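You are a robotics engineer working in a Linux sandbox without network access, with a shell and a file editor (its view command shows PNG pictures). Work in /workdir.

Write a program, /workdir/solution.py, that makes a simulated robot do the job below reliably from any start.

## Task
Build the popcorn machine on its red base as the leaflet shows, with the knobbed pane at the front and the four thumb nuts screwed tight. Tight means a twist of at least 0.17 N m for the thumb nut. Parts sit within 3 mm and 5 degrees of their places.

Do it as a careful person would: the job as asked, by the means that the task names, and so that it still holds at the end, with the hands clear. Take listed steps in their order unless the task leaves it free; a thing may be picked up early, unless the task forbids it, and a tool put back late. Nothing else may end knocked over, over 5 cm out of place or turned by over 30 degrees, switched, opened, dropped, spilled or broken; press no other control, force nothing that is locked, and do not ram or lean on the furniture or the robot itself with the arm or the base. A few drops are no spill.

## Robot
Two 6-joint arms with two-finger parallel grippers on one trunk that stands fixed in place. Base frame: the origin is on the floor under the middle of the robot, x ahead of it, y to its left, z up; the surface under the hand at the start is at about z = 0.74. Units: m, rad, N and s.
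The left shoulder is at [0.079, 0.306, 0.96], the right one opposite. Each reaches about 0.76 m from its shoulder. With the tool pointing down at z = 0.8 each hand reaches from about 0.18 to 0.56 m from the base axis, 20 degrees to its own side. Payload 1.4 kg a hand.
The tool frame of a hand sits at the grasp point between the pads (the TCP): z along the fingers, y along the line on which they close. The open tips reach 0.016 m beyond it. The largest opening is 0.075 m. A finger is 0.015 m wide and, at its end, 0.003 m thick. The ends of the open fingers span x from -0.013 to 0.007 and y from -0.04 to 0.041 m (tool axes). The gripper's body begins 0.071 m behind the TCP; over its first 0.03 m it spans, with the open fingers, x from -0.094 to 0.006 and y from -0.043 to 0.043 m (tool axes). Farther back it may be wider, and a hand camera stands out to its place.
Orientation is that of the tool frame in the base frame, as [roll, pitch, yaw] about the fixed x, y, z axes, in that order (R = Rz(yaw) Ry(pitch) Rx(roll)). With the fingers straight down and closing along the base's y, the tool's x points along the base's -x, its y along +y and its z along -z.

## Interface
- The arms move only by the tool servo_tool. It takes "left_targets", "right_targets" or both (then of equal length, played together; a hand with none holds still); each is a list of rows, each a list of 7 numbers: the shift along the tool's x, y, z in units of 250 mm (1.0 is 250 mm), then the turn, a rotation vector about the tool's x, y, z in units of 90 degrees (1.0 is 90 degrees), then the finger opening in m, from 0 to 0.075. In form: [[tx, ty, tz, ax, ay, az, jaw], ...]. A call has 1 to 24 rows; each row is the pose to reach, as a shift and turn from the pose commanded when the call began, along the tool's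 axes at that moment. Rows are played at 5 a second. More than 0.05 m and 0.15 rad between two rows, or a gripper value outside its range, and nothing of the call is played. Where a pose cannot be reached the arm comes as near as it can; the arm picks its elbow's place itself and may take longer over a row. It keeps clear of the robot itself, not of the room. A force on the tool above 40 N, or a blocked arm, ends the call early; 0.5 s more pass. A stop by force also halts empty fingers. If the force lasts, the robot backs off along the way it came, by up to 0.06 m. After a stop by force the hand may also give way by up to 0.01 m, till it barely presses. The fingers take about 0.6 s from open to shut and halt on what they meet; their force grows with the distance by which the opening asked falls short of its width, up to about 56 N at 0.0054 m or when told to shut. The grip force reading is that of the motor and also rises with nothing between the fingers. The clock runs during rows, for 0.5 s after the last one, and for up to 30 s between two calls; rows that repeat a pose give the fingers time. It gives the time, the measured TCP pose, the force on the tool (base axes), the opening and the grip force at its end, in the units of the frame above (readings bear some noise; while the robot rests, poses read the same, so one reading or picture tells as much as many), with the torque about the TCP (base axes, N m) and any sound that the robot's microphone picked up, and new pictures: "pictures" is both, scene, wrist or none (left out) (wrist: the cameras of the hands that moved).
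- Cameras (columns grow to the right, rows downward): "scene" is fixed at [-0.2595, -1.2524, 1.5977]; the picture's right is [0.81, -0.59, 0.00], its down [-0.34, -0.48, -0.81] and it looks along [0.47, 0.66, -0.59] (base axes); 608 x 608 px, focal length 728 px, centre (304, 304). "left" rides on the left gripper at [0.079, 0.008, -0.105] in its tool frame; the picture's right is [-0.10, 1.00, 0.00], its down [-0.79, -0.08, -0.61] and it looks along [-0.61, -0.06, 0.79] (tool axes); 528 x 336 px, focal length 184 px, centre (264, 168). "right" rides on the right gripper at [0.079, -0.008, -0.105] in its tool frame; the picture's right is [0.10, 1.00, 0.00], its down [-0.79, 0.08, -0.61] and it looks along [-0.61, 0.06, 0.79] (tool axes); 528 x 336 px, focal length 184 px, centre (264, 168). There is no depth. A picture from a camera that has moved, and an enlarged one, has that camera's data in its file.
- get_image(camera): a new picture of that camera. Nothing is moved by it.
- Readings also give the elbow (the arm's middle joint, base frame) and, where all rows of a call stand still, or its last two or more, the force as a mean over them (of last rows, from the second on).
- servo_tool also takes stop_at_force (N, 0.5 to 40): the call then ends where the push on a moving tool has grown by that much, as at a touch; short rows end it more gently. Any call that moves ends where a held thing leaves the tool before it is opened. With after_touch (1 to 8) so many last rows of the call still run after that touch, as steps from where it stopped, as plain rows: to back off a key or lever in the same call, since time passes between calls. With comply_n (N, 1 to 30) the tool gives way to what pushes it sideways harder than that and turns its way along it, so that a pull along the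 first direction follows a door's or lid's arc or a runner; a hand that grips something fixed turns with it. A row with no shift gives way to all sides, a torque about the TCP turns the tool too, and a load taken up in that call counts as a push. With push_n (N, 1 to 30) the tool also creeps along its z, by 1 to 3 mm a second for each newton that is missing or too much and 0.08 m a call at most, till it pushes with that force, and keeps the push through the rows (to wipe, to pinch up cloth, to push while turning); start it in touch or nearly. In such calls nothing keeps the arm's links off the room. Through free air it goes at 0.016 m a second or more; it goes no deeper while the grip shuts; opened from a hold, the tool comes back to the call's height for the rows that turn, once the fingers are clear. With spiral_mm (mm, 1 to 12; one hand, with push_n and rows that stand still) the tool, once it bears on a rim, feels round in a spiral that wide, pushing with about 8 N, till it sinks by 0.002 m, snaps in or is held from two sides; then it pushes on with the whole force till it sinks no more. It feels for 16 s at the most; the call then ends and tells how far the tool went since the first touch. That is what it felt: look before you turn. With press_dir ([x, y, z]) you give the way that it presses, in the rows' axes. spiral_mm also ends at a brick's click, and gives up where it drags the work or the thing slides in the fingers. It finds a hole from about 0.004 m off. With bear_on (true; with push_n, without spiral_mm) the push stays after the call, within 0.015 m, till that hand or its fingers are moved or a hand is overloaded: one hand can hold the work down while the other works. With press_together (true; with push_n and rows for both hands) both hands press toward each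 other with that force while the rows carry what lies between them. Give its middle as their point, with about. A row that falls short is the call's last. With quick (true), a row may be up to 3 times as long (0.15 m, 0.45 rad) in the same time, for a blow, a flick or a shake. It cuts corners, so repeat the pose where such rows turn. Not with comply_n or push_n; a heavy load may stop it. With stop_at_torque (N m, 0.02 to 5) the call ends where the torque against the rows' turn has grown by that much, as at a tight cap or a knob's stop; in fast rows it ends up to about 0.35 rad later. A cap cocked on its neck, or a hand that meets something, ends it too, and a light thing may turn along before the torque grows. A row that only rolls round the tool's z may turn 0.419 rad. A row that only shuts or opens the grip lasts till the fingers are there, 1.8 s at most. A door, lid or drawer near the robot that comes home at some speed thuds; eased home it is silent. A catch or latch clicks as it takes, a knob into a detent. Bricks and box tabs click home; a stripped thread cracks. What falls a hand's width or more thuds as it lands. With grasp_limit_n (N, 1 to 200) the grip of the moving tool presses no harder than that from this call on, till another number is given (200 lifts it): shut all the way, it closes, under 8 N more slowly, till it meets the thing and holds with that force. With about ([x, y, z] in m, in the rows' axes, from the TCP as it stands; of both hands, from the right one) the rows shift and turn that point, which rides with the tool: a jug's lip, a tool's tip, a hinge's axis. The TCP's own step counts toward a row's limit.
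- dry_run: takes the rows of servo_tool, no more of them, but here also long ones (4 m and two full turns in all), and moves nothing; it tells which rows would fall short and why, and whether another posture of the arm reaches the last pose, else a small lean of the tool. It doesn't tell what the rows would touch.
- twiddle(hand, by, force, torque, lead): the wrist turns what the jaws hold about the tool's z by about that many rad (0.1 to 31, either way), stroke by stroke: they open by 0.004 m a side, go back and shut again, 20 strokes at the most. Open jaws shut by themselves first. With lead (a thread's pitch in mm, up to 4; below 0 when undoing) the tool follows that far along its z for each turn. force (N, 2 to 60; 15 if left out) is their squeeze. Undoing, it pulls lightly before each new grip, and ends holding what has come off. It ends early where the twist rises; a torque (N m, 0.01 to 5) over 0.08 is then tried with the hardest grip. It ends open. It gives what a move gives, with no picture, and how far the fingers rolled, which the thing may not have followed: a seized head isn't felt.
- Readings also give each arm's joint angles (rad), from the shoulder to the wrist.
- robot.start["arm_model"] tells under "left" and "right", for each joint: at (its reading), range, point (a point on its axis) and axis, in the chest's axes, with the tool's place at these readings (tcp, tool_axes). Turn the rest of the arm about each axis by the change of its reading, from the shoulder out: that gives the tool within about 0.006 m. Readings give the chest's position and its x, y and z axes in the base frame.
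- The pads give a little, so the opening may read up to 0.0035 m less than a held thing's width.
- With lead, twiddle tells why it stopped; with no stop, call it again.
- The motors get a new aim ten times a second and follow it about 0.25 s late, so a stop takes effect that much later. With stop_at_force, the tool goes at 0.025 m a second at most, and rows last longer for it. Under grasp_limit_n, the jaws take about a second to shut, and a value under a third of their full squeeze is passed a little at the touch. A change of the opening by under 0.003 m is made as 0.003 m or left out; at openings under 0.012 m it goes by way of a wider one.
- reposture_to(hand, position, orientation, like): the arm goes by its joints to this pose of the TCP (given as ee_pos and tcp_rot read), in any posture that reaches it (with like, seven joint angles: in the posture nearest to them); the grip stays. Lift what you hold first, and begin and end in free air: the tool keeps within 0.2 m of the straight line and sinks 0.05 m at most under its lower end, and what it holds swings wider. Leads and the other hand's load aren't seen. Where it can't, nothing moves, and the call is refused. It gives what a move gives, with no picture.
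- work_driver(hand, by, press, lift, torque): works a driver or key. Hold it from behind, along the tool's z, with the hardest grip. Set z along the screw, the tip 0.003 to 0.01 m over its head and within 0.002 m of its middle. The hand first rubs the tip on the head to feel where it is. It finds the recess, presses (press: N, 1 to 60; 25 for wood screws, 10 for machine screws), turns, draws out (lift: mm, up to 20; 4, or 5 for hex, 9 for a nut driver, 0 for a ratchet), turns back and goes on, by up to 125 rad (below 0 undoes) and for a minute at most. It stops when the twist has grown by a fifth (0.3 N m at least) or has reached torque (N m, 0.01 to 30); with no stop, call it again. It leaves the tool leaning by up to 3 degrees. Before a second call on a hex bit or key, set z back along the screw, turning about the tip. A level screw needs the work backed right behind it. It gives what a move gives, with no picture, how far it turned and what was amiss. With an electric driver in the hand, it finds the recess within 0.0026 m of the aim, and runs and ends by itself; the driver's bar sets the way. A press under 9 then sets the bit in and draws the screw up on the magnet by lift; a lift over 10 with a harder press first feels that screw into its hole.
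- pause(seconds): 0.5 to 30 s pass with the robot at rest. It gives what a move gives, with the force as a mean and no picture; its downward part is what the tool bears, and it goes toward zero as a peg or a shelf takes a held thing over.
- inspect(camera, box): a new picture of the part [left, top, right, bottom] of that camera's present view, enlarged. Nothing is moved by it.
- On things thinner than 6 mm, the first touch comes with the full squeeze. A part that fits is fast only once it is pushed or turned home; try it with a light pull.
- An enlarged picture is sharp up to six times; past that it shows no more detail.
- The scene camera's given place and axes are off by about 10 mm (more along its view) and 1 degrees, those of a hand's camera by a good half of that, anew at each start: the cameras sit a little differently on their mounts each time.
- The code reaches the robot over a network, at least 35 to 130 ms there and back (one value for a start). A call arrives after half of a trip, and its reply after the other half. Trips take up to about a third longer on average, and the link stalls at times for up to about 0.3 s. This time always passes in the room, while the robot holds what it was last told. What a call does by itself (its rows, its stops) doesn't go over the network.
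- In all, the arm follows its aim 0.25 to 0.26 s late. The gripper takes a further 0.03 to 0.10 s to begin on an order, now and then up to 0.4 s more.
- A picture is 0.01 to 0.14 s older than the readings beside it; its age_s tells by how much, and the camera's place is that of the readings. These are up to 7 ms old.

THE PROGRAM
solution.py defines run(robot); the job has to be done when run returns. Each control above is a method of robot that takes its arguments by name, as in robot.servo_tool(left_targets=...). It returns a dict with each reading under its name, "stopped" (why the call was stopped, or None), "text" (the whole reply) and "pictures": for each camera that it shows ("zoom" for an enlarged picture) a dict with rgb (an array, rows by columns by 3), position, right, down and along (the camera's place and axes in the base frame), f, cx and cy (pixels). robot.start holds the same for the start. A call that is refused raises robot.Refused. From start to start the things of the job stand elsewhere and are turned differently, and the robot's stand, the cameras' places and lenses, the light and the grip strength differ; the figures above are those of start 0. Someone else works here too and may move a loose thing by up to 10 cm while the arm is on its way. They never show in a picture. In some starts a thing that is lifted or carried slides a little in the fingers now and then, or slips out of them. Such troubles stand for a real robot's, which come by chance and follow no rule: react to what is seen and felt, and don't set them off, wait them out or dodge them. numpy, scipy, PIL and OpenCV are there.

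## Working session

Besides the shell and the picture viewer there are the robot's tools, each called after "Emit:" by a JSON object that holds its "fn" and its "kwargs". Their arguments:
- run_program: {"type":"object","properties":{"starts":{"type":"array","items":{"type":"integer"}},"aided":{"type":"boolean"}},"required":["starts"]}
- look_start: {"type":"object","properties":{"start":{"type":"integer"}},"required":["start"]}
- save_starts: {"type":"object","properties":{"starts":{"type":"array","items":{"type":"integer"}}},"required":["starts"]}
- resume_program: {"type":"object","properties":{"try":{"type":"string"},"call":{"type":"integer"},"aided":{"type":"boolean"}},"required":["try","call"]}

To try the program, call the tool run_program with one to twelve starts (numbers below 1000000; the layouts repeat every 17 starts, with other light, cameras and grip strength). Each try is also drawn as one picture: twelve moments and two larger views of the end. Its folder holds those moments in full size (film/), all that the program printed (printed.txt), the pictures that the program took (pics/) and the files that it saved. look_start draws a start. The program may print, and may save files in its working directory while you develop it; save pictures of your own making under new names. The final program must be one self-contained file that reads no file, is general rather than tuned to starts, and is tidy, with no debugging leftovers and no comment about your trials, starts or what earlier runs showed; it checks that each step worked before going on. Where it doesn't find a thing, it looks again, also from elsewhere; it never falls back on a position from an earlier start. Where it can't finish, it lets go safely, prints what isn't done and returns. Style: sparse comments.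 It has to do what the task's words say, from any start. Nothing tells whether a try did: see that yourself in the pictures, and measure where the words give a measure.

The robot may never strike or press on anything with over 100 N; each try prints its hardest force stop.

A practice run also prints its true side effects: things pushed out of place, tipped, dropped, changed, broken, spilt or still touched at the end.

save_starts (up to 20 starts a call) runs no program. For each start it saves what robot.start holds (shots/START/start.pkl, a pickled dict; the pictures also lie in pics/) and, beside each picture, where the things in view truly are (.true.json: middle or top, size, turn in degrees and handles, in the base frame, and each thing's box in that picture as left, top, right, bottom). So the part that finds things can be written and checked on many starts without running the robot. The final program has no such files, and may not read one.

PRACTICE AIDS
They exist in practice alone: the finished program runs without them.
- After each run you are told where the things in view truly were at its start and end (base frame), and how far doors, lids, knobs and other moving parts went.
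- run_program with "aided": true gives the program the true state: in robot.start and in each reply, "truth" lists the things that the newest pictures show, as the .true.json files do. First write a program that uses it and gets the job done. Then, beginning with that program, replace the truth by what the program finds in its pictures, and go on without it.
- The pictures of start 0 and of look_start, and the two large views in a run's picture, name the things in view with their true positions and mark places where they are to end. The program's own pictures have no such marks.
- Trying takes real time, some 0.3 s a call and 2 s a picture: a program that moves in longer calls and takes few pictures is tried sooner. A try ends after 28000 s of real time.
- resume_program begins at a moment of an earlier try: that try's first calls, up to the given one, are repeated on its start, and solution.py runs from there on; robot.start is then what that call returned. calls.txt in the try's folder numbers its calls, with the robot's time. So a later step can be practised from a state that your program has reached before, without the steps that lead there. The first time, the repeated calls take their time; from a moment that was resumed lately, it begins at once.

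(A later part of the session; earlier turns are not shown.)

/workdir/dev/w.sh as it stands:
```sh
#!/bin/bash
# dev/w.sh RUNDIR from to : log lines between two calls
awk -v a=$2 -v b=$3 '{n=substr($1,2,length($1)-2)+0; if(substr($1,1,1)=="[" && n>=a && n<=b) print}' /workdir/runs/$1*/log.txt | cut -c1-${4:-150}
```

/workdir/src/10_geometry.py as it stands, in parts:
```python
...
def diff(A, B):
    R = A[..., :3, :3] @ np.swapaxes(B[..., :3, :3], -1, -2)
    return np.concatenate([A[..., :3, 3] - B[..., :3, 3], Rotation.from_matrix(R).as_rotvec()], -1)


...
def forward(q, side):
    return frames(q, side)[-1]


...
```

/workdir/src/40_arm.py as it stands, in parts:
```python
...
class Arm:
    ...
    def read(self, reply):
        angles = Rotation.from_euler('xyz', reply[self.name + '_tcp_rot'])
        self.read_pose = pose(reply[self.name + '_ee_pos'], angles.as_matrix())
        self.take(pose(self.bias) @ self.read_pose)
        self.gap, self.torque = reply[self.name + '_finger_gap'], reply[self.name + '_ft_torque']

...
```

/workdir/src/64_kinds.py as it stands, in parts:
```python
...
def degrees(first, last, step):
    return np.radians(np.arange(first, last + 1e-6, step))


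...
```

```bash
cd /workdir && cat > dev/t70.py <<'E'
import sys
exec(open('/workdir/dev/fake.py').read())
np.set_printoptions(precision=1,suppress=True,linewidth=220)
run,a,b=sys.argv[1],int(sys.argv[2]),int(sys.argv[3])
f=open(glob.glob('/workdir/runs/%s/sends.pkl'%run)[0],'rb')
while True:
    try: n,side,who,a0,q0,aims,q,sag,held,ins=pickle.load(f)
    except EOFError: break
    if a<=n<=b:
        T=forward(q,side);A=forward(aims[-1].astype(float),side)
        print(n,side,who[:3],held,'tcp',T[:3,3]*1000,'z',(T[:3,2]*100).round(),'y',(T[:3,1]*100).round(),'aim-q',diff(A,T)*1000,'q',np.degrees(q).round())
E
python dev/t70.py 034_start28 815 850
```

```text
816 -1 ['glide', 'travel', 'grasp'] None tcp [621.3 -10.3 881.3] z [  3.  97. -23.] y [-99.  -0. -12.] aim-q [ -0.3  -1.1 -13.4  -9.4  21.6  -8.8] q [ 14.  69.  45.  18. -69. -47.]
817 -1 ['steer', 'line', 'reach'] None tcp [619.5 -11.3 869. ] z [  3.  97. -24.] y [-100.    1.   -9.] aim-q [  0.2  -0.9 -10.8 -11.   12.2  -4.7] q [ 14.  69.  46.  17. -69. -46.]
818 -1 ['steer', 'line', 'reach'] None tcp [621.6  24.3 861.6] z [  3.  97. -24.] y [-99.   0. -10.] aim-q [-0.4  3.9 -6.2 -2.1  3.4 -4. ] q [ 17.  73.  41.  13. -67. -41.]
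819 -1 ['steer', 'line', 'reach'] None tcp [618.9  40.3 853.9] z [  3.  97. -24.] y [-100.    1.   -9.] aim-q [ 0.7  5.5 -4.6  0.7 -2.9 -4. ] q [ 19.  75.  41.   9. -65. -37.]
820 -1 ['steer', 'line', 'reach'] None tcp [621.7  42.9 857. ] z [  4.  97. -23.] y [-100.    1.  -10.] aim-q [-0.8  4.  -4.8 -5.9  3.6  1.2] q [ 19.  75.  41.   8. -65. -36.]
821 -1 ['grip', 'grasp', 'pick'] None tcp [625.   42.4 855.2] z [  5.  97. -23.] y [-99.   2. -12.] aim-q [-4.1  4.4 -3.1 -4.3 21.6  9.1] q [ 19.  75.  41.   7. -65. -37.]
822 -1 ['steer', 'line', 'reach'] wide pane tcp [624.4  42.2 857.4] z [  6.  97. -25.] y [-99.   3. -12.] aim-q [  2.2   1.2  48.4  21.9 -18.   11.6] q [ 19.  74.  41.   8. -63. -38.]
823 -1 ['steer', 'line', 'reach'] wide pane tcp [626.   43.5 862.4] z [  9.  95. -30.] y [-99.   6. -11.] aim-q [-5.7 -3.8 68.1 83.4 14.4 56. ] q [ 20.  73.  39.  13. -60. -39.]
825 -1 ['steer', 'line', 'back_off'] wide pane tcp [626.6  47.  866.9] z [ 11.  94. -33.] y [-99.   7. -13.] aim-q [ 0.8 -2.5 36.1 35.1 -9.3 17.1] q [ 21.  73.  37.  17. -57. -40.]
826 -1 ['steer', 'line', 'back_off'] wide pane tcp [626.6  48.4 868.2] z [ 11.  93. -34.] y [-99.   7. -13.] aim-q [  1.4  -0.5  39.4  15.1 -14.2   6.3] q [ 21.  73.  37.  18. -56. -41.]
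827 -1 ['steer', 'line', 'back_off'] wide pane tcp [627.4  50.6 870.7] z [ 13.  93. -35.] y [-99.   8. -13.] aim-q [  0.3  -1.3  38.3  21.  -15.8  14.6] q [ 21.  73.  35.  20. -55. -41.]
828 -1 ['steer', 'line', 'back_off'] wide pane tcp [638.9  53.5 894.1] z [ 15.  93. -33.] y [-98.   9. -19.] aim-q [-11.7  -2.6   2.1 -25.8  63.9   5.1] q [ 21.  75.  29.  21. -55. -41.]
829 -1 ['glide', 'travel', 'hand_over'] wide pane tcp [626.9  43.1 830. ] z [ 15.  89. -42.] y [-99.  13.  -9.] aim-q [-293.2  -31.6  183.7  196.3   -6.9  320.1] q [ 22.  76.  35.  21. -51. -40.]
832 -1 ['steer', 'line', 'back_off'] wide pane tcp [629.4  51.7 871.1] z [ 14.  92. -37.] y [-99.   9. -14.] aim-q [ -0.8  -7.7  -0.4 -49.8  36.2 -35.6] q [ 22.  74.  33.  21. -54. -41.]
833 -1 ['steer', 'line', 'back_off'] wide pane tcp [630.9  53.7 872.3] z [ 14.  92. -37.] y [-99.   9. -14.] aim-q [-1.9 -1.8 24.3 -4.4  9.5  2. ] q [ 22.  75.  31.  22. -53. -41.]
834 -1 ['steer', 'line', 'back_off'] wide pane tcp [633.7  54.7 878.8] z [ 15.  92. -36.] y [-98.  10. -15.] aim-q [ -3.3  -0.8  18.8 -10.1  17.6   6.6] q [ 22.  75.  30.  22. -53. -41.]
835 -1 ['steer', 'line', 'back_off'] wide pane tcp [631.6  53.3 861.9] z [ 15.  91. -39.] y [-99.  11. -11.] aim-q [  1.4   1.6  42.3  13.5 -37.9  17.3] q [ 22.  77.  28.  24. -52. -40.]
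837 -1 ['steer', 'line', 'back_off'] wide pane tcp [634.1  53.5 872.5] z [ 15.  92. -37.] y [-98.  11. -14.] aim-q [ -3.3  -0.3  14.7 -24.9  29.3  -4.2] q [ 22.  76.  30.  22. -53. -40.]
839 -1 ['steer', 'line', 'back_off'] wide pane tcp [636.9  53.6 880.5] z [ 16.  92. -35.] y [-98.  11. -16.] aim-q [ -3.5   0.1  17.3 -17.8  28.8  -1.4] q [ 22.  75.  30.  21. -53. -40.]
841 -1 ['glide', 'travel', 'hand_over'] wide pane tcp [616.7  49.9 815.1] z [ 13.  90. -41.] y [-99.  11.  -8.] aim-q [-303.9 -132.   201.4  196.2  -46.2  -48.9] q [ 22.  75.  41.  16. -52. -40.]
844 -1 ['steer', 'line', 'back_off'] wide pane tcp [626.2  49.4 867.3] z [ 13.  93. -35.] y [-99.   9. -13.] aim-q [ -7.2   1.7 -11.6 -55.6  43.6 -25.7] q [ 21.  72.  38.  18. -55. -40.]
845 -1 ['steer', 'line', 'back_off'] wide pane tcp [630.2  51.7 873.9] z [ 14.  92. -37.] y [-99.   9. -14.] aim-q [-2.8 -1.4 34.1 17.1 -6.6  7.9] q [ 22.  74.  33.  21. -54. -41.]
846 -1 ['steer', 'line', 'back_off'] wide pane tcp [633.6  51.9 860.8] z [ 15.  91. -38.] y [-99.  11. -12.] aim-q [ -3.7   0.   38.6   5.7 -21.4  21.4] q [ 22.  78.  27.  24. -53. -40.]
848 -1 ['steer', 'line', 'back_off'] wide pane tcp [634.6  51.3 868.4] z [ 14.  93. -35.] y [-99.  10. -14.] aim-q [ -2.2   0.5  17.7 -35.9  24.8 -14.8] q [ 21.  76.  30.  21. -54. -40.]
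850 -1 ['steer', 'line', 'back_off'] wide pane tcp [634.9  50.8 865.1] z [ 13.  93. -35.] y [-99.   9. -13.] aim-q [-0.8  0.8 28.6 -4.6 -1.5 -2.4] q [ 21.  77.  28.  22. -55. -40.]
```

```bash
cd /workdir && python - <<'E'
import cv2,numpy as np
d='runs/034_start28/'
ims=[cv2.resize(cv2.imread(d+f)[170:470,60:330],None,fx=1.7,fy=1.7,interpolation=cv2.INTER_CUBIC) for f in('trouble_0647.jpg','trouble_0823.jpg','trouble_0829.jpg','trouble_0841.jpg','trouble_0903.jpg','after_11.jpg')]
cv2.imwrite('tmp/x.png',np.vstack([np.hstack(ims[:3]),np.hstack(ims[3:])]))
E
dev/w.sh 034_start28 636 660 220;  python dev/t70.py 034_start28 640 660
```

```text
[637] CHECKPOINT 8 time 964
[638] TRUTH 8 [('pan', [-0.0, -0.0, 6.0], 0), ('heater', [-0.0, -0.0, 10.0], 0), ('pot', [1.0, 1.0, 45.0], 0), ('stirrer', [8.0, 1.0, 42.0], 0), ('lid', [-0.0, 2.0, 78.0], 0), ('post', [-80.0, 65.0, 59.0], 0), ('post', [
[638] STEP 9 ('narrow pane',) wall 1353 cpu 134 sim 964
[638] direct narrow pane 1.61
[638] pass 2.55 [(29, array([330. ,  70. , 904.4]), array([-47.,   0., 119.]), array([ 0.9,  0. , -0.5]), array([ 15.7,   0. , 119. ]), array([-0.8,  0. , -0.6]))]
[638] view right 0.27 0.68 0.31 0.0
[640]    fit 0640_206 narrow pane/r 0.53 0.87 [ 3.8 -0.3  1.1  1.7  4.2  6.6]
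[647]   HELD [  7.7   5.8  16.6  26.1 -35.7  -2.6] [4.3 5.1 1.8 2.2 5.2 4.9] [  5.1 -12.3 -29.1   4.7   5.    2.7] 1
[648] CHECKPOINT trouble_0648 time 985
[648] TROUBLE the right arm is held back persist>install>fetch>pick>pick>grasp>reach:792
[650] direct narrow pane 1.77
[650] view right 0.24 0.53 0.33 0.0
[652]    fit 0652_207 narrow pane/r 0.57 0.99 [ -0.7   0.4  -0.3   6.6 -24.9   4.3]
[657] gap narrow pane 2.1
[660] view left 0.4 0.96 0.0 0.0
641 -1 ['glide', 'travel', 'grasp'] None tcp [527.9  64.2 922.8] z [  5.  79. -61.] y [-100.   -1.  -10.] aim-q [-1.1  3.6 -8.8 -9.6 11.  -1.9] q [ 30.  52.  52.  40. -42. -50.]
642 -1 ['steer', 'line', 'reach'] None tcp [529.   66.  920.7] z [  5.  80. -60.] y [-100.   -1.  -10.] aim-q [ -2.    4.9 -10.7 -15.1  15.2  -3.2] q [ 30.  53.  52.  39. -42. -49.]
643 -1 ['steer', 'line', 'reach'] None tcp [525.2  66.1 911. ] z [  4.  78. -62.] y [-100.   -1.   -7.] aim-q [ -1.8   4.5  -8.5 -11.9  11.9  -1.2] q [ 30.  53.  52.  40. -41. -49.]
644 -1 ['steer', 'line', 'reach'] None tcp [527.7  66.6 911.9] z [  5.  79. -62.] y [-100.   -1.   -8.] aim-q [  1.7   4.6   7.1  11.2 -19.1   2.6] q [ 30.  54.  52.  40. -41. -49.]
645 -1 ['steer', 'line', 'reach'] None tcp [525.   95.4 889.3] z [  4.  79. -61.] y [-100.   -1.   -8.] aim-q [ 0.1  6.4 -6.6 -5.5  1.3 -5.8] q [ 33.  58.  49.  36. -40. -47.]
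646 -1 ['steer', 'line', 'reach'] None tcp [528.7 113.4 881.7] z [  5.  80. -60.] y [-100.   -1.   -9.] aim-q [ -3.1   3.4  -7.9 -12.1  11.4  -4.3] q [ 34.  61.  45.  35. -39. -45.]
647 -1 ['steer', 'line', 'reach'] None tcp [518.4 105.5 862.6] z [  2.  78. -63.] y [-100.   -1.   -5.] aim-q [  3.8   5.5  16.9  17.3 -30.6   0.5] q [ 34.  61.  48.  35. -39. -45.]
649 -1 ['steer', 'line', 'back_off'] None tcp [518.6  82.9 871.9] z [  2.  77. -64.] y [-100.   -1.   -4.] aim-q [  1.8  -0.8  11.8  11.4 -10.2   1.6] q [ 32.  58.  52.  37. -40. -47.]
650 -1 ['steer', 'line', 'back_off'] None tcp [521.2  60.6 883.1] z [  2.  76. -65.] y [-100.   -1.   -4.] aim-q [-0.5 -0.9 10.   6.6 -6.5  5.3] q [ 30.  55.  54.  40. -41. -50.]
651 -1 ['glide', 'travel', 'view'] None tcp [478.5  75.2 955.3] z [ 45.  41. -79.] y [-32.  90.  29.] aim-q [ -5.4   2.1 -12.1 -21.8  22.1  -7.3] q [39. 42. 59. 42. -2. 26.]
653 -1 ['glide', 'travel', 'grasp'] None tcp [521.5  48.6 917.6] z [  6.  79. -61.] y [-99.  -2. -11.] aim-q [ 2.3  5.2 -6.3 -0.2  0.8 -6.2] q [ 29.  48.  61.  36. -42. -52.]
654 -1 ['steer', 'line', 'reach'] None tcp [523.7  52.2 915.1] z [  6.  79. -61.] y [-99.  -1. -12.] aim-q [ -1.    3.8 -10.3 -12.2  14.9  -3.5] q [ 29.  49.  61.  35. -42. -51.]
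655 -1 ['steer', 'line', 'reach'] None tcp [520.2  79.7 889.3] z [  6.  79. -61.] y [-99.  -1. -11.] aim-q [ 2.3  6.  -5.2 -4.8  0.9  0.5] q [ 32.  53.  60.  30. -40. -48.]
656 -1 ['steer', 'line', 'reach'] None tcp [523.1  95.5 879. ] z [  6.  80. -60.] y [-99.  -1. -11.] aim-q [ 0.8  5.6 -4.1 -4.6 -1.6 -0.8] q [ 33.  56.  56.  30. -40. -47.]
657 -1 ['grip', 'grasp', 'pick'] None tcp [523.3  95.8 879.3] z [  6.  80. -60.] y [-99.  -1. -11.] aim-q [ 0.6  5.3 -4.5 -6.5 -3.8  4.3] q [ 33.  56.  56.  30. -40. -46.]
658 -1 ['steer', 'line', 'reach'] narrow pane tcp [524.1  95.4 920.8] z [  6.  80. -60.] y [-99.  -0. -11.] aim-q [  0.1   3.2   6.4   3.7 -10.9   3.5] q [ 33.  55.  48.  38. -40. -46.]
660 -1 ['glide', 'travel', 'approach'] narrow pane tcp [ 442.3 -341.6 1103. ] z [ 50. -62. -60.] y [80. 61.  4.] aim-q [ -0.1  -2.1   5.1   0.6 -14.   -1.4] q [ 7.  3. 83. 59. 43. 47.]
```

View /workdir/tmp/x.png

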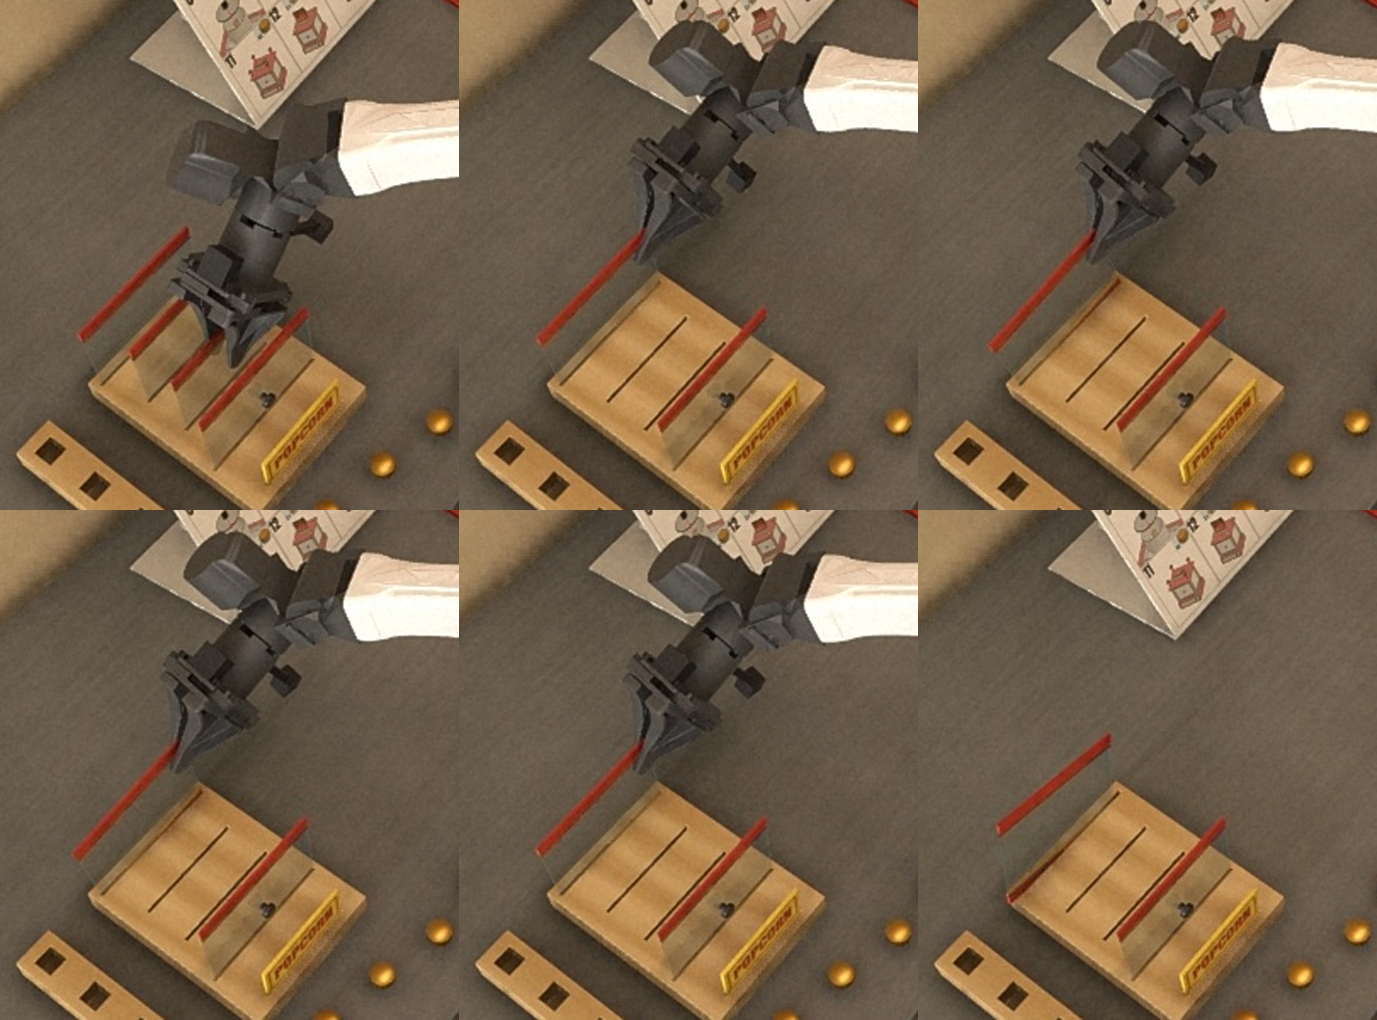

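```bash
cd /workdir && cat > dev/t71.py <<'E'
import sys
exec(open('/workdir/dev/fake.py').read())
np.set_printoptions(precision=1,suppress=True,linewidth=220)
for d in sorted(glob.glob('/workdir/runs/03[234]_start*')):
    try: f=open(d+'/sends.pkl','rb')
    except OSError: continue
    R=[]
    while True:
        try: R.append(pickle.load(f))
        except EOFError: break
    for i,r in enumerate(R[:-3]):
        if r[2][:3]==['grip','grasp','pick'] and R[i+1][8] and (sys.argv[1] in R[i+1][8]):
            T0=forward(r[6],r[1]);Tb=forward(r[4],r[1]);out=[]
            for s in R[i+1:i+6]:
                if s[2][2]!='reach': break
                out.append(round(diff(forward(s[6],s[1]),T0)[2]*1000))
            if len(out)>1 or out[0]<33 or len(sys.argv)>2: print(d[-11:],r[0],r[1],R[i+1][8],'tcp',T0[:3,3]*1000,'z',(T0[:3,2]*100).round(),'elbow',round(np.degrees(r[6][2])),'close',diff(T0,Tb)*1000,out)
E
python dev/t71.py pane | cut -c1-200 | head -70;  python dev/t71.py pane all | wc -l; python dev/t71.py "wide pane" all | grep "tcp \[6" | cut -c1-200
```

```text
/033_start0 635 -1 narrow pane tcp [430.   -1.9 864.8] z [ -3.  66. -75.] elbow 89 close [-1.6  0.5  0.   1.8 12.5 -8.5] [32, 41]
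/033_start0 683 -1 narrow pane tcp [479.6  -1.5 866.4] z [ -2.  66. -75.] elbow 71 close [ 0.6  1.2  0.1  0.   0.7 -6.4] [30, 40]
/033_start0 776 -1 wide pane tcp [529.3  -4.3 861.5] z [ -2.  78. -63.] elbow 60 close [ 0.8 -0.2  0.6  1.7 -4.7 -0.7] [29, 42]
/033_start0 828 -1 knobbed pane tcp [379.6  -3.4 862.1] z [ -4.  52. -85.] elbow 95 close [-0.2 -0.3 -1.  -0.   1.   0.5] [34, 39]
033_start12 696 -1 narrow pane tcp [532.5  52.2 865. ] z [ -1.  77. -64.] elbow 46 close [-0.7  1.1  0.4  2.2  6.7  0.8] [32, 42]
033_start12 1885 -1 wide pane tcp [636.3 -11.9 859.7] z [  1. 100.   0.] elbow 44 close [ 1.4  0.2  0.7  1.5 -1.4  1. ] [27, 38, 40]
033_start12 2010 -1 knobbed pane tcp [480.   13.7 866.5] z [ -0.  87. -49.] elbow 90 close [  0.    3.    6.1  23.5 -18.8  20.5] [30, 38]
033_start14 587 -1 narrow pane tcp [480.4  51.7 867.7] z [ -2.  68. -74.] elbow 63 close [-0.9  0.2 -0.7 -1.2  6.3  0.5] [28, 39]
033_start14 636 -1 narrow pane tcp [532.7  49.8 867.8] z [ -3.  79. -61.] elbow 47 close [-1.3  1.   0.4  2.  11.8 -7. ] [36, 37]
033_start14 694 1 wide pane tcp [586.2  73.1 863.6] z [ -3. -95. -33.] elbow 44 close [ 0.3 -0.4 -0.1  0.3 -2.3  0.3] [33, 42]
033_start14 767 -1 knobbed pane tcp [431.3  50.  866.6] z [ -4.  54. -84.] elbow 69 close [-1.1 -0.1  0.5  1.   7.7 -8.4] [27, 42]
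033_start15 531 -1 narrow pane tcp [477.4  11.5 873.5] z [  6.  68. -73.] elbow 80 close [ 0.1 -0.  -1.  -0.2  1.6 -2.7] [30, 41]
033_start15 637 1 wide pane tcp [575.5  58.5 879.9] z [  3. -89. -46.] elbow 58 close [ 0.9  0.3 -0.5  2.7 -2.9  4.5] [35, 33, 37]
033_start15 1460 -1 knobbed pane tcp [427.5  12.1 869.9] z [  6.  54. -84.] elbow 87 close [-1.1  0.6 -1.3 -0.  -1.7  1. ] [31, 39]
033_start16 919 1 narrow pane tcp [478.4 245.4 810.9] z [ -5. -68. -73.] elbow 83 close [-0.9 -0.8 -1.4 -3.2  6.  -0.5] [34, 41]
033_start16 1044 -1 wide pane tcp [582.4 147.2 868.9] z [  2. 100.   2.] elbow 45 close [ 0.2  0.8  0.6  0.4  1.3 -4.1] [23, 31]
033_start16 1121 -1 knobbed pane tcp [432.5 212.2 871. ] z [  1.  78. -62.] elbow 49 close [-2.2  1.9  0.4  4.7  5.9  1.1] [33, 32]
/033_start2 534 -1 narrow pane tcp [432.4   4.9 865.7] z [  1.  65. -76.] elbow 91 close [ 0.2  0.   0.1  0.1 -0.8  1.4] [32, 39]
/033_start2 583 -1 narrow pane tcp [482.2   6.1 867.4] z [  1.  50. -86.] elbow 61 close [-0.1  0.  -0.1 -0.1  1.7 -4.1] [31, 41]
/033_start2 636 -1 wide pane tcp [534.1   6.6 868.6] z [  2.  76. -64.] elbow 61 close [ 1.4  1.5  1.   6.5 -2.5 -2.1] [28, 39]
/033_start2 686 -1 knobbed pane tcp [382.9   5.5 865.3] z [  1.  51. -86.] elbow 95 close [-1.   0.1 -0.6 -2.2  2.6  1.6] [33, 39]
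/033_start5 736 -1 narrow pane tcp [486.4 102.7 862.9] z [ -2.  76. -65.] elbow 58 close [-1.1  0.4  0.7 -0.2  6.3 -1.1] [26, 41]
/033_start5 876 1 wide pane tcp [577.  167.  824.3] z [  4. -73. -68.] elbow 50 close [-1.7 -1.1 -0.2  0.6  5.2 -1.3] [34, 44]
/033_start5 970 -1 knobbed pane tcp [436.5  99.8 861.8] z [ -2.  63. -77.] elbow 65 close [-0.1  0.5  0.2  3.1 -0.7 -1.6] [28, 39]
/033_start7 655 -1 narrow pane tcp [526.6  55.7 874.3] z [  2.  80. -61.] elbow 58 close [ 1.3  1.8  1.   2.6 -7.5 -2.4] [33, 32]
/033_start7 732 1 narrow pane tcp [582.7  86.6 875.2] z [ -2. -96. -28.] elbow 52 close [ 0.8 -0.5 -0.2 -0.3 -5.8 -0.9] [33, 38]
/033_start7 818 -1 wide pane tcp [622.1 -16.4 861.5] z [ -2. 100.   1.] elbow 53 close [ 0.2  0.2 -1.6 -1.8  5.8 -3. ] [26, 38]
/033_start7 939 -1 knobbed pane tcp [478.1  56.8 871.1] z [  1.  68. -73.] elbow 67 close [-0.3  0.2 -0.3  0.1 -0.1  0. ] [31, 41]
034_start23 626 -1 narrow pane tcp [482.5 101.4 865.8] z [ -2.  77. -64.] elbow 61 close [-1.3  0.2  0.4 -1.1  7.9 -2.7] [29, 42]
034_start23 769 -1 wide pane tcp [581.3  40.4 859.4] z [ -1.  94. -34.] elbow 49 close [ 0.7 -0.2  0.  -2.1 -1.5 -4.9] [32, 39]
034_start23 865 -1 knobbed pane tcp [431.3 102.2 864.9] z [ -2.  65. -76.] elbow 68 close [-0.1  0.6 -0.  -4.2 -2.3 -1.5] [30, 38]
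034_start25 588 -1 narrow pane tcp [478.7  55.1 867. ] z [  2.  65. -76.] elbow 65 close [-1.4  1.   0.8 -1.9  2.3  2.6] [31, 44]
034_start25 648 -1 narrow pane tcp [528.5  58.8 868.6] z [  2.  78. -63.] elbow 54 close [ 2.2  1.6  0.4  9.1 -5.3 -7.8] [30, 36]
034_start25 704 1 wide pane tcp [579.   70.1 870.2] z [  0. -94. -33.] elbow 59 close [-0.2  1.  -0.9  7.8 -3.5 -1.4] [34, 41]
034_start25 766 -1 knobbed pane tcp [427.7  56.2 867.3] z [  2.  51. -86.] elbow 71 close [-0.1 -0.   0.   0.1  1.7 -2. ] [30, 42]
034_start26 727 -1 narrow pane tcp [487.7  45.3 859.4] z [ -5.  74. -67.] elbow 65 close [-0.8  2.6  2.5  1.9 -7.8  3. ] [35, 40]
034_start26 789 1 narrow pane tcp [527.1  91.6 872.7] z [  4. -88. -48.] elbow 81 close [ 1.8  0.3  0.1  0.4 -6.3  1.5] [31, 39]
034_start26 873 1 wide pane tcp [578.2  86.4 872.9] z [  4. -87. -49.] elbow 56 close [ 0.5  0.1  0.5 -0.2 -1.8 -1.3] [31, 45]
034_start26 942 -1 knobbed pane tcp [437.9  41.6 860.5] z [ -6.  60. -79.] elbow 73 close [ 1.4  0.  -0.1 -3.3 -6.5 -4.9] [31, 39]
034_start27 570 -1 narrow pane tcp [480.5 102.1 869.4] z [ -3.  80. -59.] elbow 66 close [ 1.3  0.9  0.2  4.2 -2.3 -0.2] [31, 39]
034_start27 755 -1 wide pane tcp [580.4  37.6 869.9] z [ -4.  96. -29.] elbow 50 close [-1.4  0.1 -0.4  1.8 12.3  1. ] [24, 43]
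034_start27 839 -1 knobbed pane tcp [431.7 104.  871.2] z [ -3.  68. -73.] elbow 70 close [-0.5  1.   1.5  0.8  1.9  1.5] [29, 39]
034_start28 821 -1 wide pane tcp [625.   42.4 855.2] z [  5.  97. -23.] elbow 41 close [  3.3  -0.4  -1.7  -1.6 -18.   -7.9] [2, 7]
034_start28 930 -1 knobbed pane tcp [474.2 112.3 881.4] z [  5.  80. -60.] elbow 72 close [ 0.5  0.7  0.7  2.  -0.2 -0.9] [29, 36, 44]
034_start30 604 -1 narrow pane tcp [483.4 107.  866.6] z [  1.  76. -65.] elbow 62 close [-0.1  1.1  0.3  2.1  0.7 -1.5] [29, 41]
034_start30 665 1 narrow pane tcp [530.4 143.7 864.9] z [ -1. -87. -49.] elbow 69 close [ 0.  -0.2 -0.4  3.1 -0.5 -2.3] [36, 38]
034_start30 730 -1 wide pane tcp [585.5  68.3 866.7] z [  1.  93. -35.] elbow 42 close [-0.6  0.   1.4 -1.5  6.3 -1.3] [22, 44, 38]
034_start31 750 -1 narrow pane tcp [480.9  50.2 870.3] z [ -2.  79. -61.] elbow 75 close [-0.3  1.1  0.8  6.1 10.3 -6.1] [32, 39]
034_start31 896 -1 narrow pane tcp [531.2  51.1 869.2] z [ -2.  79. -61.] elbow 50 close [ 1.1  0.9  0.9  0.4 -3.2  0.9] [32, 37]
034_start31 964 -1 wide pane tcp [581.2   6.6 870.8] z [ -2.  95. -31.] elbow 55 close [-1.1  0.2  1.2 -4.3  8.6  1. ] [28, 43]
034_start31 1054 -1 knobbed pane tcp [428.9  53.1 868.2] z [ -2.  67. -74.] elbow 82 close [ 0.2  0.1 -0.2  0.1  4.4 -3.1] [34, 38]
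034_start32 546 -1 narrow pane tcp [478.2  11.7 875.3] z [  6.  68. -73.] elbow 79 close [ 1.6  0.6  1.4 -1.8 -1.9 -6.6] [34, 39]
034_start32 663 1 wide pane tcp [576.   58.8 877.3] z [  4. -89. -46.] elbow 58 close [ 0.8  0.3 -0.2 -1.5 -4.8 -1.9] [30, 41]
034_start32 735 -1 knobbed pane tcp [427.2  13.8 871.5] z [  6.  55. -84.] elbow 86 close [ 0.7 -0.6 -1.3  1.9  3.6 -3.9] [35, 38]
034_start35 722 -1 narrow pane tcp [478.3 113.7 863.1] z [ -3.  78. -63.] elbow 60 close [ 0.   0.5 -0.  -0.1 -3.   1.7] [26, 40]
034_start35 786 1 narrow pane tcp [530.8 143.5 867.7] z [  0. -87. -48.] elbow 72 close [ 1.4 -0.9 -0.4  0.7 -8.9  1.2] [33, 41]
034_start35 856 -1 wide pane tcp [580.9  33.3 867.9] z [ -2.  95. -32.] elbow 49 close [ 0.2  0.3  0.1 -4.5  2.6  0.8] [27, 36, 39]
034_start35 937 -1 knobbed pane tcp [431.2  99.8 866.7] z [ -3.  67. -75.] elbow 69 close [  0.6   2.4   1.3  10.   -1.1 -10.7] [29, 40]
034_start37 719 -1 narrow pane tcp [425.8  55.4 871.1] z [  1.  53. -85.] elbow 73 close [ 0.1 -0.3 -0.2 -1.  -0.  -3.1] [33, 39]
034_start37 775 -1 narrow pane tcp [476.1  55.3 871.5] z [  2.  67. -74.] elbow 67 close [ 1.2  0.6  0.7  3.1 -0.8 -4.9] [30, 37]
034_start37 834 -1 wide pane tcp [525.7  52.8 871.2] z [  1.  79. -62.] elbow 57 close [ 1.1 -0.2 -0.1  0.9 -7.6  1.2] [32, 44]
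034_start37 893 -1 knobbed pane tcp [376.   54.9 867.1] z [  1.  38. -92.] elbow 76 close [-1.  -0.5 -1.7  1.7  3.2  1.1] [33, 39]
034_start38 581 -1 narrow pane tcp [477.4  58.6 874. ] z [  4.  68. -74.] elbow 68 close [-0.7  0.9 -0.1  0.  -0.1  3. ] [31, 39]
034_start38 632 -1 narrow pane tcp [527.3  58.2 876.5] z [  4.  79. -61.] elbow 59 close [ 0.1  0.6 -0.9 -0.1  3.3 -0.1] [29, 42]
034_start38 708 1 wide pane tcp [580.3  70.3 873.2] z [  2. -94. -33.] elbow 61 close [ 1.  -0.2  0.2 -0.5 -5.5 -2. ] [32, 40]
034_start38 787 -1 knobbed pane tcp [426.9  63.1 875.4] z [  4.  55. -83.] elbow 74 close [ 0.  -0.1  0.   0.  -0.1  2.2] [34, 36]
75
033_start12 1885 -1 wide pane tcp [636.3 -11.9 859.7] z [  1. 100.   0.] elbow 44 close [ 1.4  0.2  0.7  1.5 -1.4  1. ] [27, 38, 40]
/033_start7 818 -1 wide pane tcp [622.1 -16.4 861.5] z [ -2. 100.   1.] elbow 53 close [ 0.2  0.2 -1.6 -1.8  5.8 -3. ] [26, 38]
034_start28 821 -1 wide pane tcp [625.   42.4 855.2] z [  5.  97. -23.] elbow 41 close [  3.3  -0.4  -1.7  -1.6 -18.   -7.9] [2, 7]
```

```bash
cd /workdir && dev/w.sh 034_start29 535 647 230 | grep -v CHECKP; python dev/t70.py 034_start29 585 605
```

```text
[538]    fit 0538_158 base/r 0.87 0.99 [ 0.4 -0.1  0.2 -0.2  0.  -0.9]
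[538]    fit 0538_159 post/r 0.67 0.39 [ 0.3  0.4 -0.8 -1.9  0.8 -3.5]
[540]    fit 0540_160 base/l 0.72 0.64 [ 0.4 -1.2  1.9 -0.2  0.2 -0.4]
[540]    fit 0540_161 post/l 0.62 0.37 [-0.2 -0.8  0.3  1.7 -1.8 -2.3]
[540]    sight [ 0.4 -0.  -0.4 -0.1 -0.7 -1.2] [ 0.3  0.4 -0.6 -1.4 -0.4 -5.3] [ 0.5 -1.6  1.8 -0.3  0.  -0.6]
[540]    leans []
[540] PLACED post [-0.5  0.  -0.3 -1.3 -0.5 -4.6] 0.12
[543] TRUTH 7 [('pan', [1.0, 1.0, 6.0], 0), ('heater', [-0.0, 1.0, 10.0], 0), ('pot', [-1.0, 1.0, 45.0], 0), ('stirrer', [-4.0, 7.0, 42.0], 0), ('lid', [-2.0, 1.0, 78.0], 0), ('post', [79.0, 66.0, 59.0], 0), ('post', [80.0, -64.0,
[543] STEP 8 ('post',) wall 1063 cpu 121 sim 840
[543] direct post inf
[543] relay post left 1.27 [ 364.2 -201.5  738.4] [  0.   0. 130.] [-0.  -0.8 -0.6]
[547]    fit 0547_162 post/l 0.67 0.54 [  2.3   5.9  -1.7   5.2   5.3 -84.4]
[550]    fit 0550_163 post/l 0.75 0.79 [ 0.9 -1.1  1.1  1.7 -0.  -1.9]
[554] gap post 19.2
[557]    fit 0557_164 post/l 0.73 0.78 [ 0.8 -0.9  0.5 -0.4 -3.6  0.8]
[558]   ! servo_tool {'stopped': 'stopped in row 24 (left hand): the held thing left the tool; the commanded pose is now the measured one', 'heard': 'thud'}
[559] TROUBLE the post is not where it was persist>install>fetch>relay>set_down>travel>glide>send>send:747
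[564] view right 0.26 0.52 0.0 0.0
[567]    fit 0567_165 post/r 0.00 0.17 [ -8.5   0.6   1.9  -0.2 -16.5  76. ]
[568] view left 0.25 0.59 0.0 0.0
[572]    fit 0572_166 post/l 0.00 0.00 [   6.5   -5.3    1.7   -4.6    0.1 -113.4]
[574] locate post [(np.float64(0.01), array([-56.8, -26.8,  -0.3])), (np.float64(0.55), array([-83.8, 163. ,  12. ]))]
[574] direct post 5.19
[574] relay post right 3.58 [ 495.5 -196.5  738.4] [ 0.   8.2 64.8] [-0.  -0.9 -0.5]
[579]    fit 0579_167 post/r 0.62 0.72 [ -2.1   1.    2.4  -2.1  -0.5 -27.2]
[583]    fit 0583_168 post/r 0.84 0.67 [ 0.7 -0.8  0.8 -0.3  0.1 -3.2]
[585] gap post 19.8
[588]    fit 0588_169 post/r 0.91 0.95 [-0.7  0.9  0.6 -5.  -4.3  3.1]
[591]    fit 0591_170 post/r 0.73 0.98 [  0.2   0.2   0.2  -0.4 -10.   -0.5]
[595]   HELD [-4.8 -1.2 -7.  -6.9 29.7 -2.2] [10.   0.8 25.9 17.   3.3  1.5] [16.  18.1 34.4 47.2 11.4  3.3] 3
[596] TROUBLE the right arm is held back persist>install>fetch>relay>set_down>reach:792
[596] direct post 2.67
[596] relay post right 0.97 [ 502.2 -180.4  738.4] [ 0.   8.2 64.8] [-0.  -0.9 -0.5]
[598]    fit 0598_171 post/r 0.73 0.98 [ 0.4  0.4 -0.1  0.9 -6.8  0.4]
[602]   HELD [-4.5 -2.1 -6.8 -9.6 23.9 -2.8] [ 8.4 -3.1 21.8 21.1 -6.6 -0.1] [ 8.  15.3 33.5 42.1  2.7  6.7] 3
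[603] TROUBLE the right arm is held back persist>install>fetch>relay>set_down>reach:792
[603] direct post 2.67
[603] relay post right 0.97 [ 509.2 -214.6  738.4] [ 0.   8.2 64.8] [-0.  -0.9 -0.5]
[605]    fit 0605_172 post/r 0.76 0.98 [ 0.3  0.4 -0.1  2.7 -9.8 -0.4]
[609]   HELD [-5.  -1.6 -6.6 -6.  25.5 -3.3] [ 9.1 -0.1 23.1 14.1 -4.2 -0.2] [ 8.6 16.4 35.9 36.7  5.6 -1. ] 3
[610] TROUBLE the right arm is held back persist>install>fetch>relay>set_down>reach:792
[610] direct post 2.67
[610] relay post right 0.97 [ 518.2 -217.9  738.4] [ 0.   8.2 64.8] [-0.  -0.9 -0.5]
[612]    fit 0612_173 post/r 0.73 0.98 [-0.2  0.1  0.1  1.6 -6.  -0.5]
[616]   HELD [-4.7 -2.6 -6.5 -4.6 22.6 -5.5] [10.   4.9 16.1 13.4  1.2 -0.3] [12.2 22.3 30.6 30.2 10.2 -1. ] 3
[617] TROUBLE the right arm is held back persist>install>fetch>relay>set_down>reach:792
[617] direct post 2.67
[617] relay post right 0.97 [ 518.7 -210.   738.4] [ 0.   8.2 64.8] [-0.  -0.9 -0.5]
[619]    fit 0619_174 post/r 0.74 0.98 [  1.1   0.6  -0.3   3.8 -11.9  -0.3]
[623]   HELD [-4.8 -1.5 -6.5 -5.7 23.6 -5.3] [10.   5.1 19.7  7.3 -6.6 -0.4] [10.5 22.5 32.7 26.6  5.2  1.3] 3
[624] TROUBLE the right arm is held back persist>install>fetch>relay>set_down>reach:792
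[624] direct post 2.67
[624] relay post right 0.97 [ 519.7 -221.3  738.4] [ 0.   8.2 64.8] [-0.  -0.9 -0.5]
[626]    fit 0626_175 post/r 0.71 0.98 [ 0.6  0.5 -0.3  2.2 -7.2 -0.1]
[630]   HELD [-5.7 -1.4 -6.  -7.6 29.8 -0.5] [ 9.1  1.  18.6 18.9 -2.  -0.7] [ 8.8  1.2 29.5 52.2  5.7  4.6] 3
[631] TROUBLE the right arm is held back persist>install>fetch>relay>set_down>reach:792
[631] direct post 2.67
[631] relay post right 0.97 [ 508.4 -199.1  738.4] [ 0.   8.2 64.8] [-0.  -0.9 -0.5]
[633]    fit 0633_176 post/r 0.73 0.98 [-2.2 -0.3 -1.7 -3.4 17.5  0.2]
[637]   HELD [-6.3 -0.6 -7.2 -5.8 28.8 -1.5] [10.  -0.8 19.5 32.6 -4.5  0.1] [ 6.7 14.6 34.5 57.1  5.  -5.9] 3
[638] TROUBLE the right arm is held back persist>install>fetch>relay>set_down>reach:792
[638] GAVE UP 8 the right arm is held back
[641]    fit 0641_177 post/r 0.92 0.95 [ 0.1  0.5  0.4  4.3  3.3 -2.7]
[647] END wall 1237 cpu 140 sim 1008
585 -1 ['grip', 'grasp', 'pick'] None tcp [400.1 -66.7 760.3] z [-36.  40. -85.] y [74. 67. -0.] aim-q [-9.6  5.3 -6.9  6.5 18.2 10.4] q [ 18.  62.  75.  58. -29.  63.]
586 -1 ['steer', 'line', 'reach'] post tcp [399.8 -68.2 792.1] z [-36.  39. -84.] y [74. 67. -1.] aim-q [ -1.3   6.5  13.3  17.3 -18.6  10.2] q [ 18.  58.  74.  63. -29.  62.]
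587 -1 ['steer', 'line', 'reach'] post tcp [400.4 -67.7 799.8] z [-36.  39. -85.] y [74. 67. -0.] aim-q [ -4.    7.7  12.1  13.3 -12.    7. ] q [ 18.  57.  74.  63. -29.  62.]
590 -1 ['glide', 'travel', 'set_down'] post tcp [ 483.4 -196.9  830.3] z [ 81.  18. -56.] y [-21.  98.   2.] aim-q [  1.9   6.9  13.3   3.1 -54.5  17.4] q [ 14.  21. 137. -34.   1.   2.]
592 -1 ['steer', 'line', 'reach'] post tcp [ 490.7 -194.   814.9] z [ 83.  19. -52.] y [-22.  98.   0.] aim-q [-8.7  4.2 -7.4 -9.3 11.  15.4] q [ 14.  26. 138. -42.   1.   1.]
593 -1 ['steer', 'line', 'reach'] post tcp [ 495.6 -194.2  814.7] z [ 84.  19. -51.] y [-21.  98.   0.] aim-q [ -9.2   2.7 -10.1  -0.9  24.7   0.2] q [ 14.  27. 137. -43.   1.   1.]
594 -1 ['steer', 'line', 'reach'] post tcp [ 494.9 -193.4  814.8] z [ 84.  19. -51.] y [-21.  98.   1.] aim-q [-20.8   0.5 -21.  -16.9  72.1   1.4] q [ 14.  27. 138. -44.   1.   1.]
595 -1 ['steer', 'line', 'reach'] post tcp [ 494.9 -193.8  815.1] z [ 84.  18. -51.] y [-21.  98.   0.] aim-q [-24.8  -1.1 -25.9 -28.6  95.5   4.7] q [ 14.  27. 138. -44.   2.   1.]
597 -1 ['glide', 'travel', 'set_down'] post tcp [ 487.3 -181.6  827. ] z [ 81.  17. -57.] y [-21.  98.   0.] aim-q [  5.1   7.9  16.8  17.1 -50.4   3.7] q [ 17.  23. 135. -33.   4.   3.]
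599 -1 ['steer', 'line', 'reach'] post tcp [ 498.5 -175.9  815. ] z [ 83.  17. -53.] y [-20.  98.   0.] aim-q [-4.5  4.6 -2.6  7.8  0.3  8.2] q [ 17.  28. 134. -40.   5.   3.]
600 -1 ['steer', 'line', 'reach'] post tcp [ 501.2 -177.5  815.1] z [ 84.  17. -52.] y [-19.  98.   0.] aim-q [-12.8  -2.1 -12.9 -10.   36.5   4.4] q [ 17.  28. 134. -41.   5.   3.]
601 -1 ['steer', 'line', 'reach'] post tcp [ 501.1 -177.   814.8] z [ 84.  17. -52.] y [-20.  98.   0.] aim-q [-18.7  -1.9 -19.3 -20.7  67.5   6.4] q [ 17.  28. 134. -41.   5.   3.]
602 -1 ['steer', 'line', 'reach'] post tcp [ 501.3 -176.7  815.2] z [ 84.  17. -52.] y [-19.  98.   0.] aim-q [-22.5  -3.4 -23.9 -23.   87.5   2. ] q [ 17.  28. 134. -41.   5.   3.]
604 -1 ['glide', 'travel', 'set_down'] post tcp [ 494.4 -213.1  827.7] z [ 77.  29. -57.] y [-34.  94.   1.] aim-q [  5.6   4.7  16.4  12.4 -46.   22.8] q [  8.  23. 134. -32. -10.  -6.]
```

```bash
cd /workdir && ls runs/034_start29/trouble*; python - <<'E'
import cv2,numpy as np,glob
d='runs/034_start29/'
fs=sorted(glob.glob(d+'trouble*.jpg'))
ims=[cv2.imread(f) for f in (fs[0],fs[1])]
cv2.imwrite('tmp/x.png',np.hstack(ims))
E
```

```text
runs/034_start29/trouble_0558.jpg
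runs/034_start29/trouble_0595.jpg
runs/034_start29/trouble_0602.jpg
runs/034_start29/trouble_0609.jpg
runs/034_start29/trouble_0616.jpg
runs/034_start29/trouble_0623.jpg
runs/034_start29/trouble_0630.jpg
runs/034_start29/trouble_0637.jpg
```

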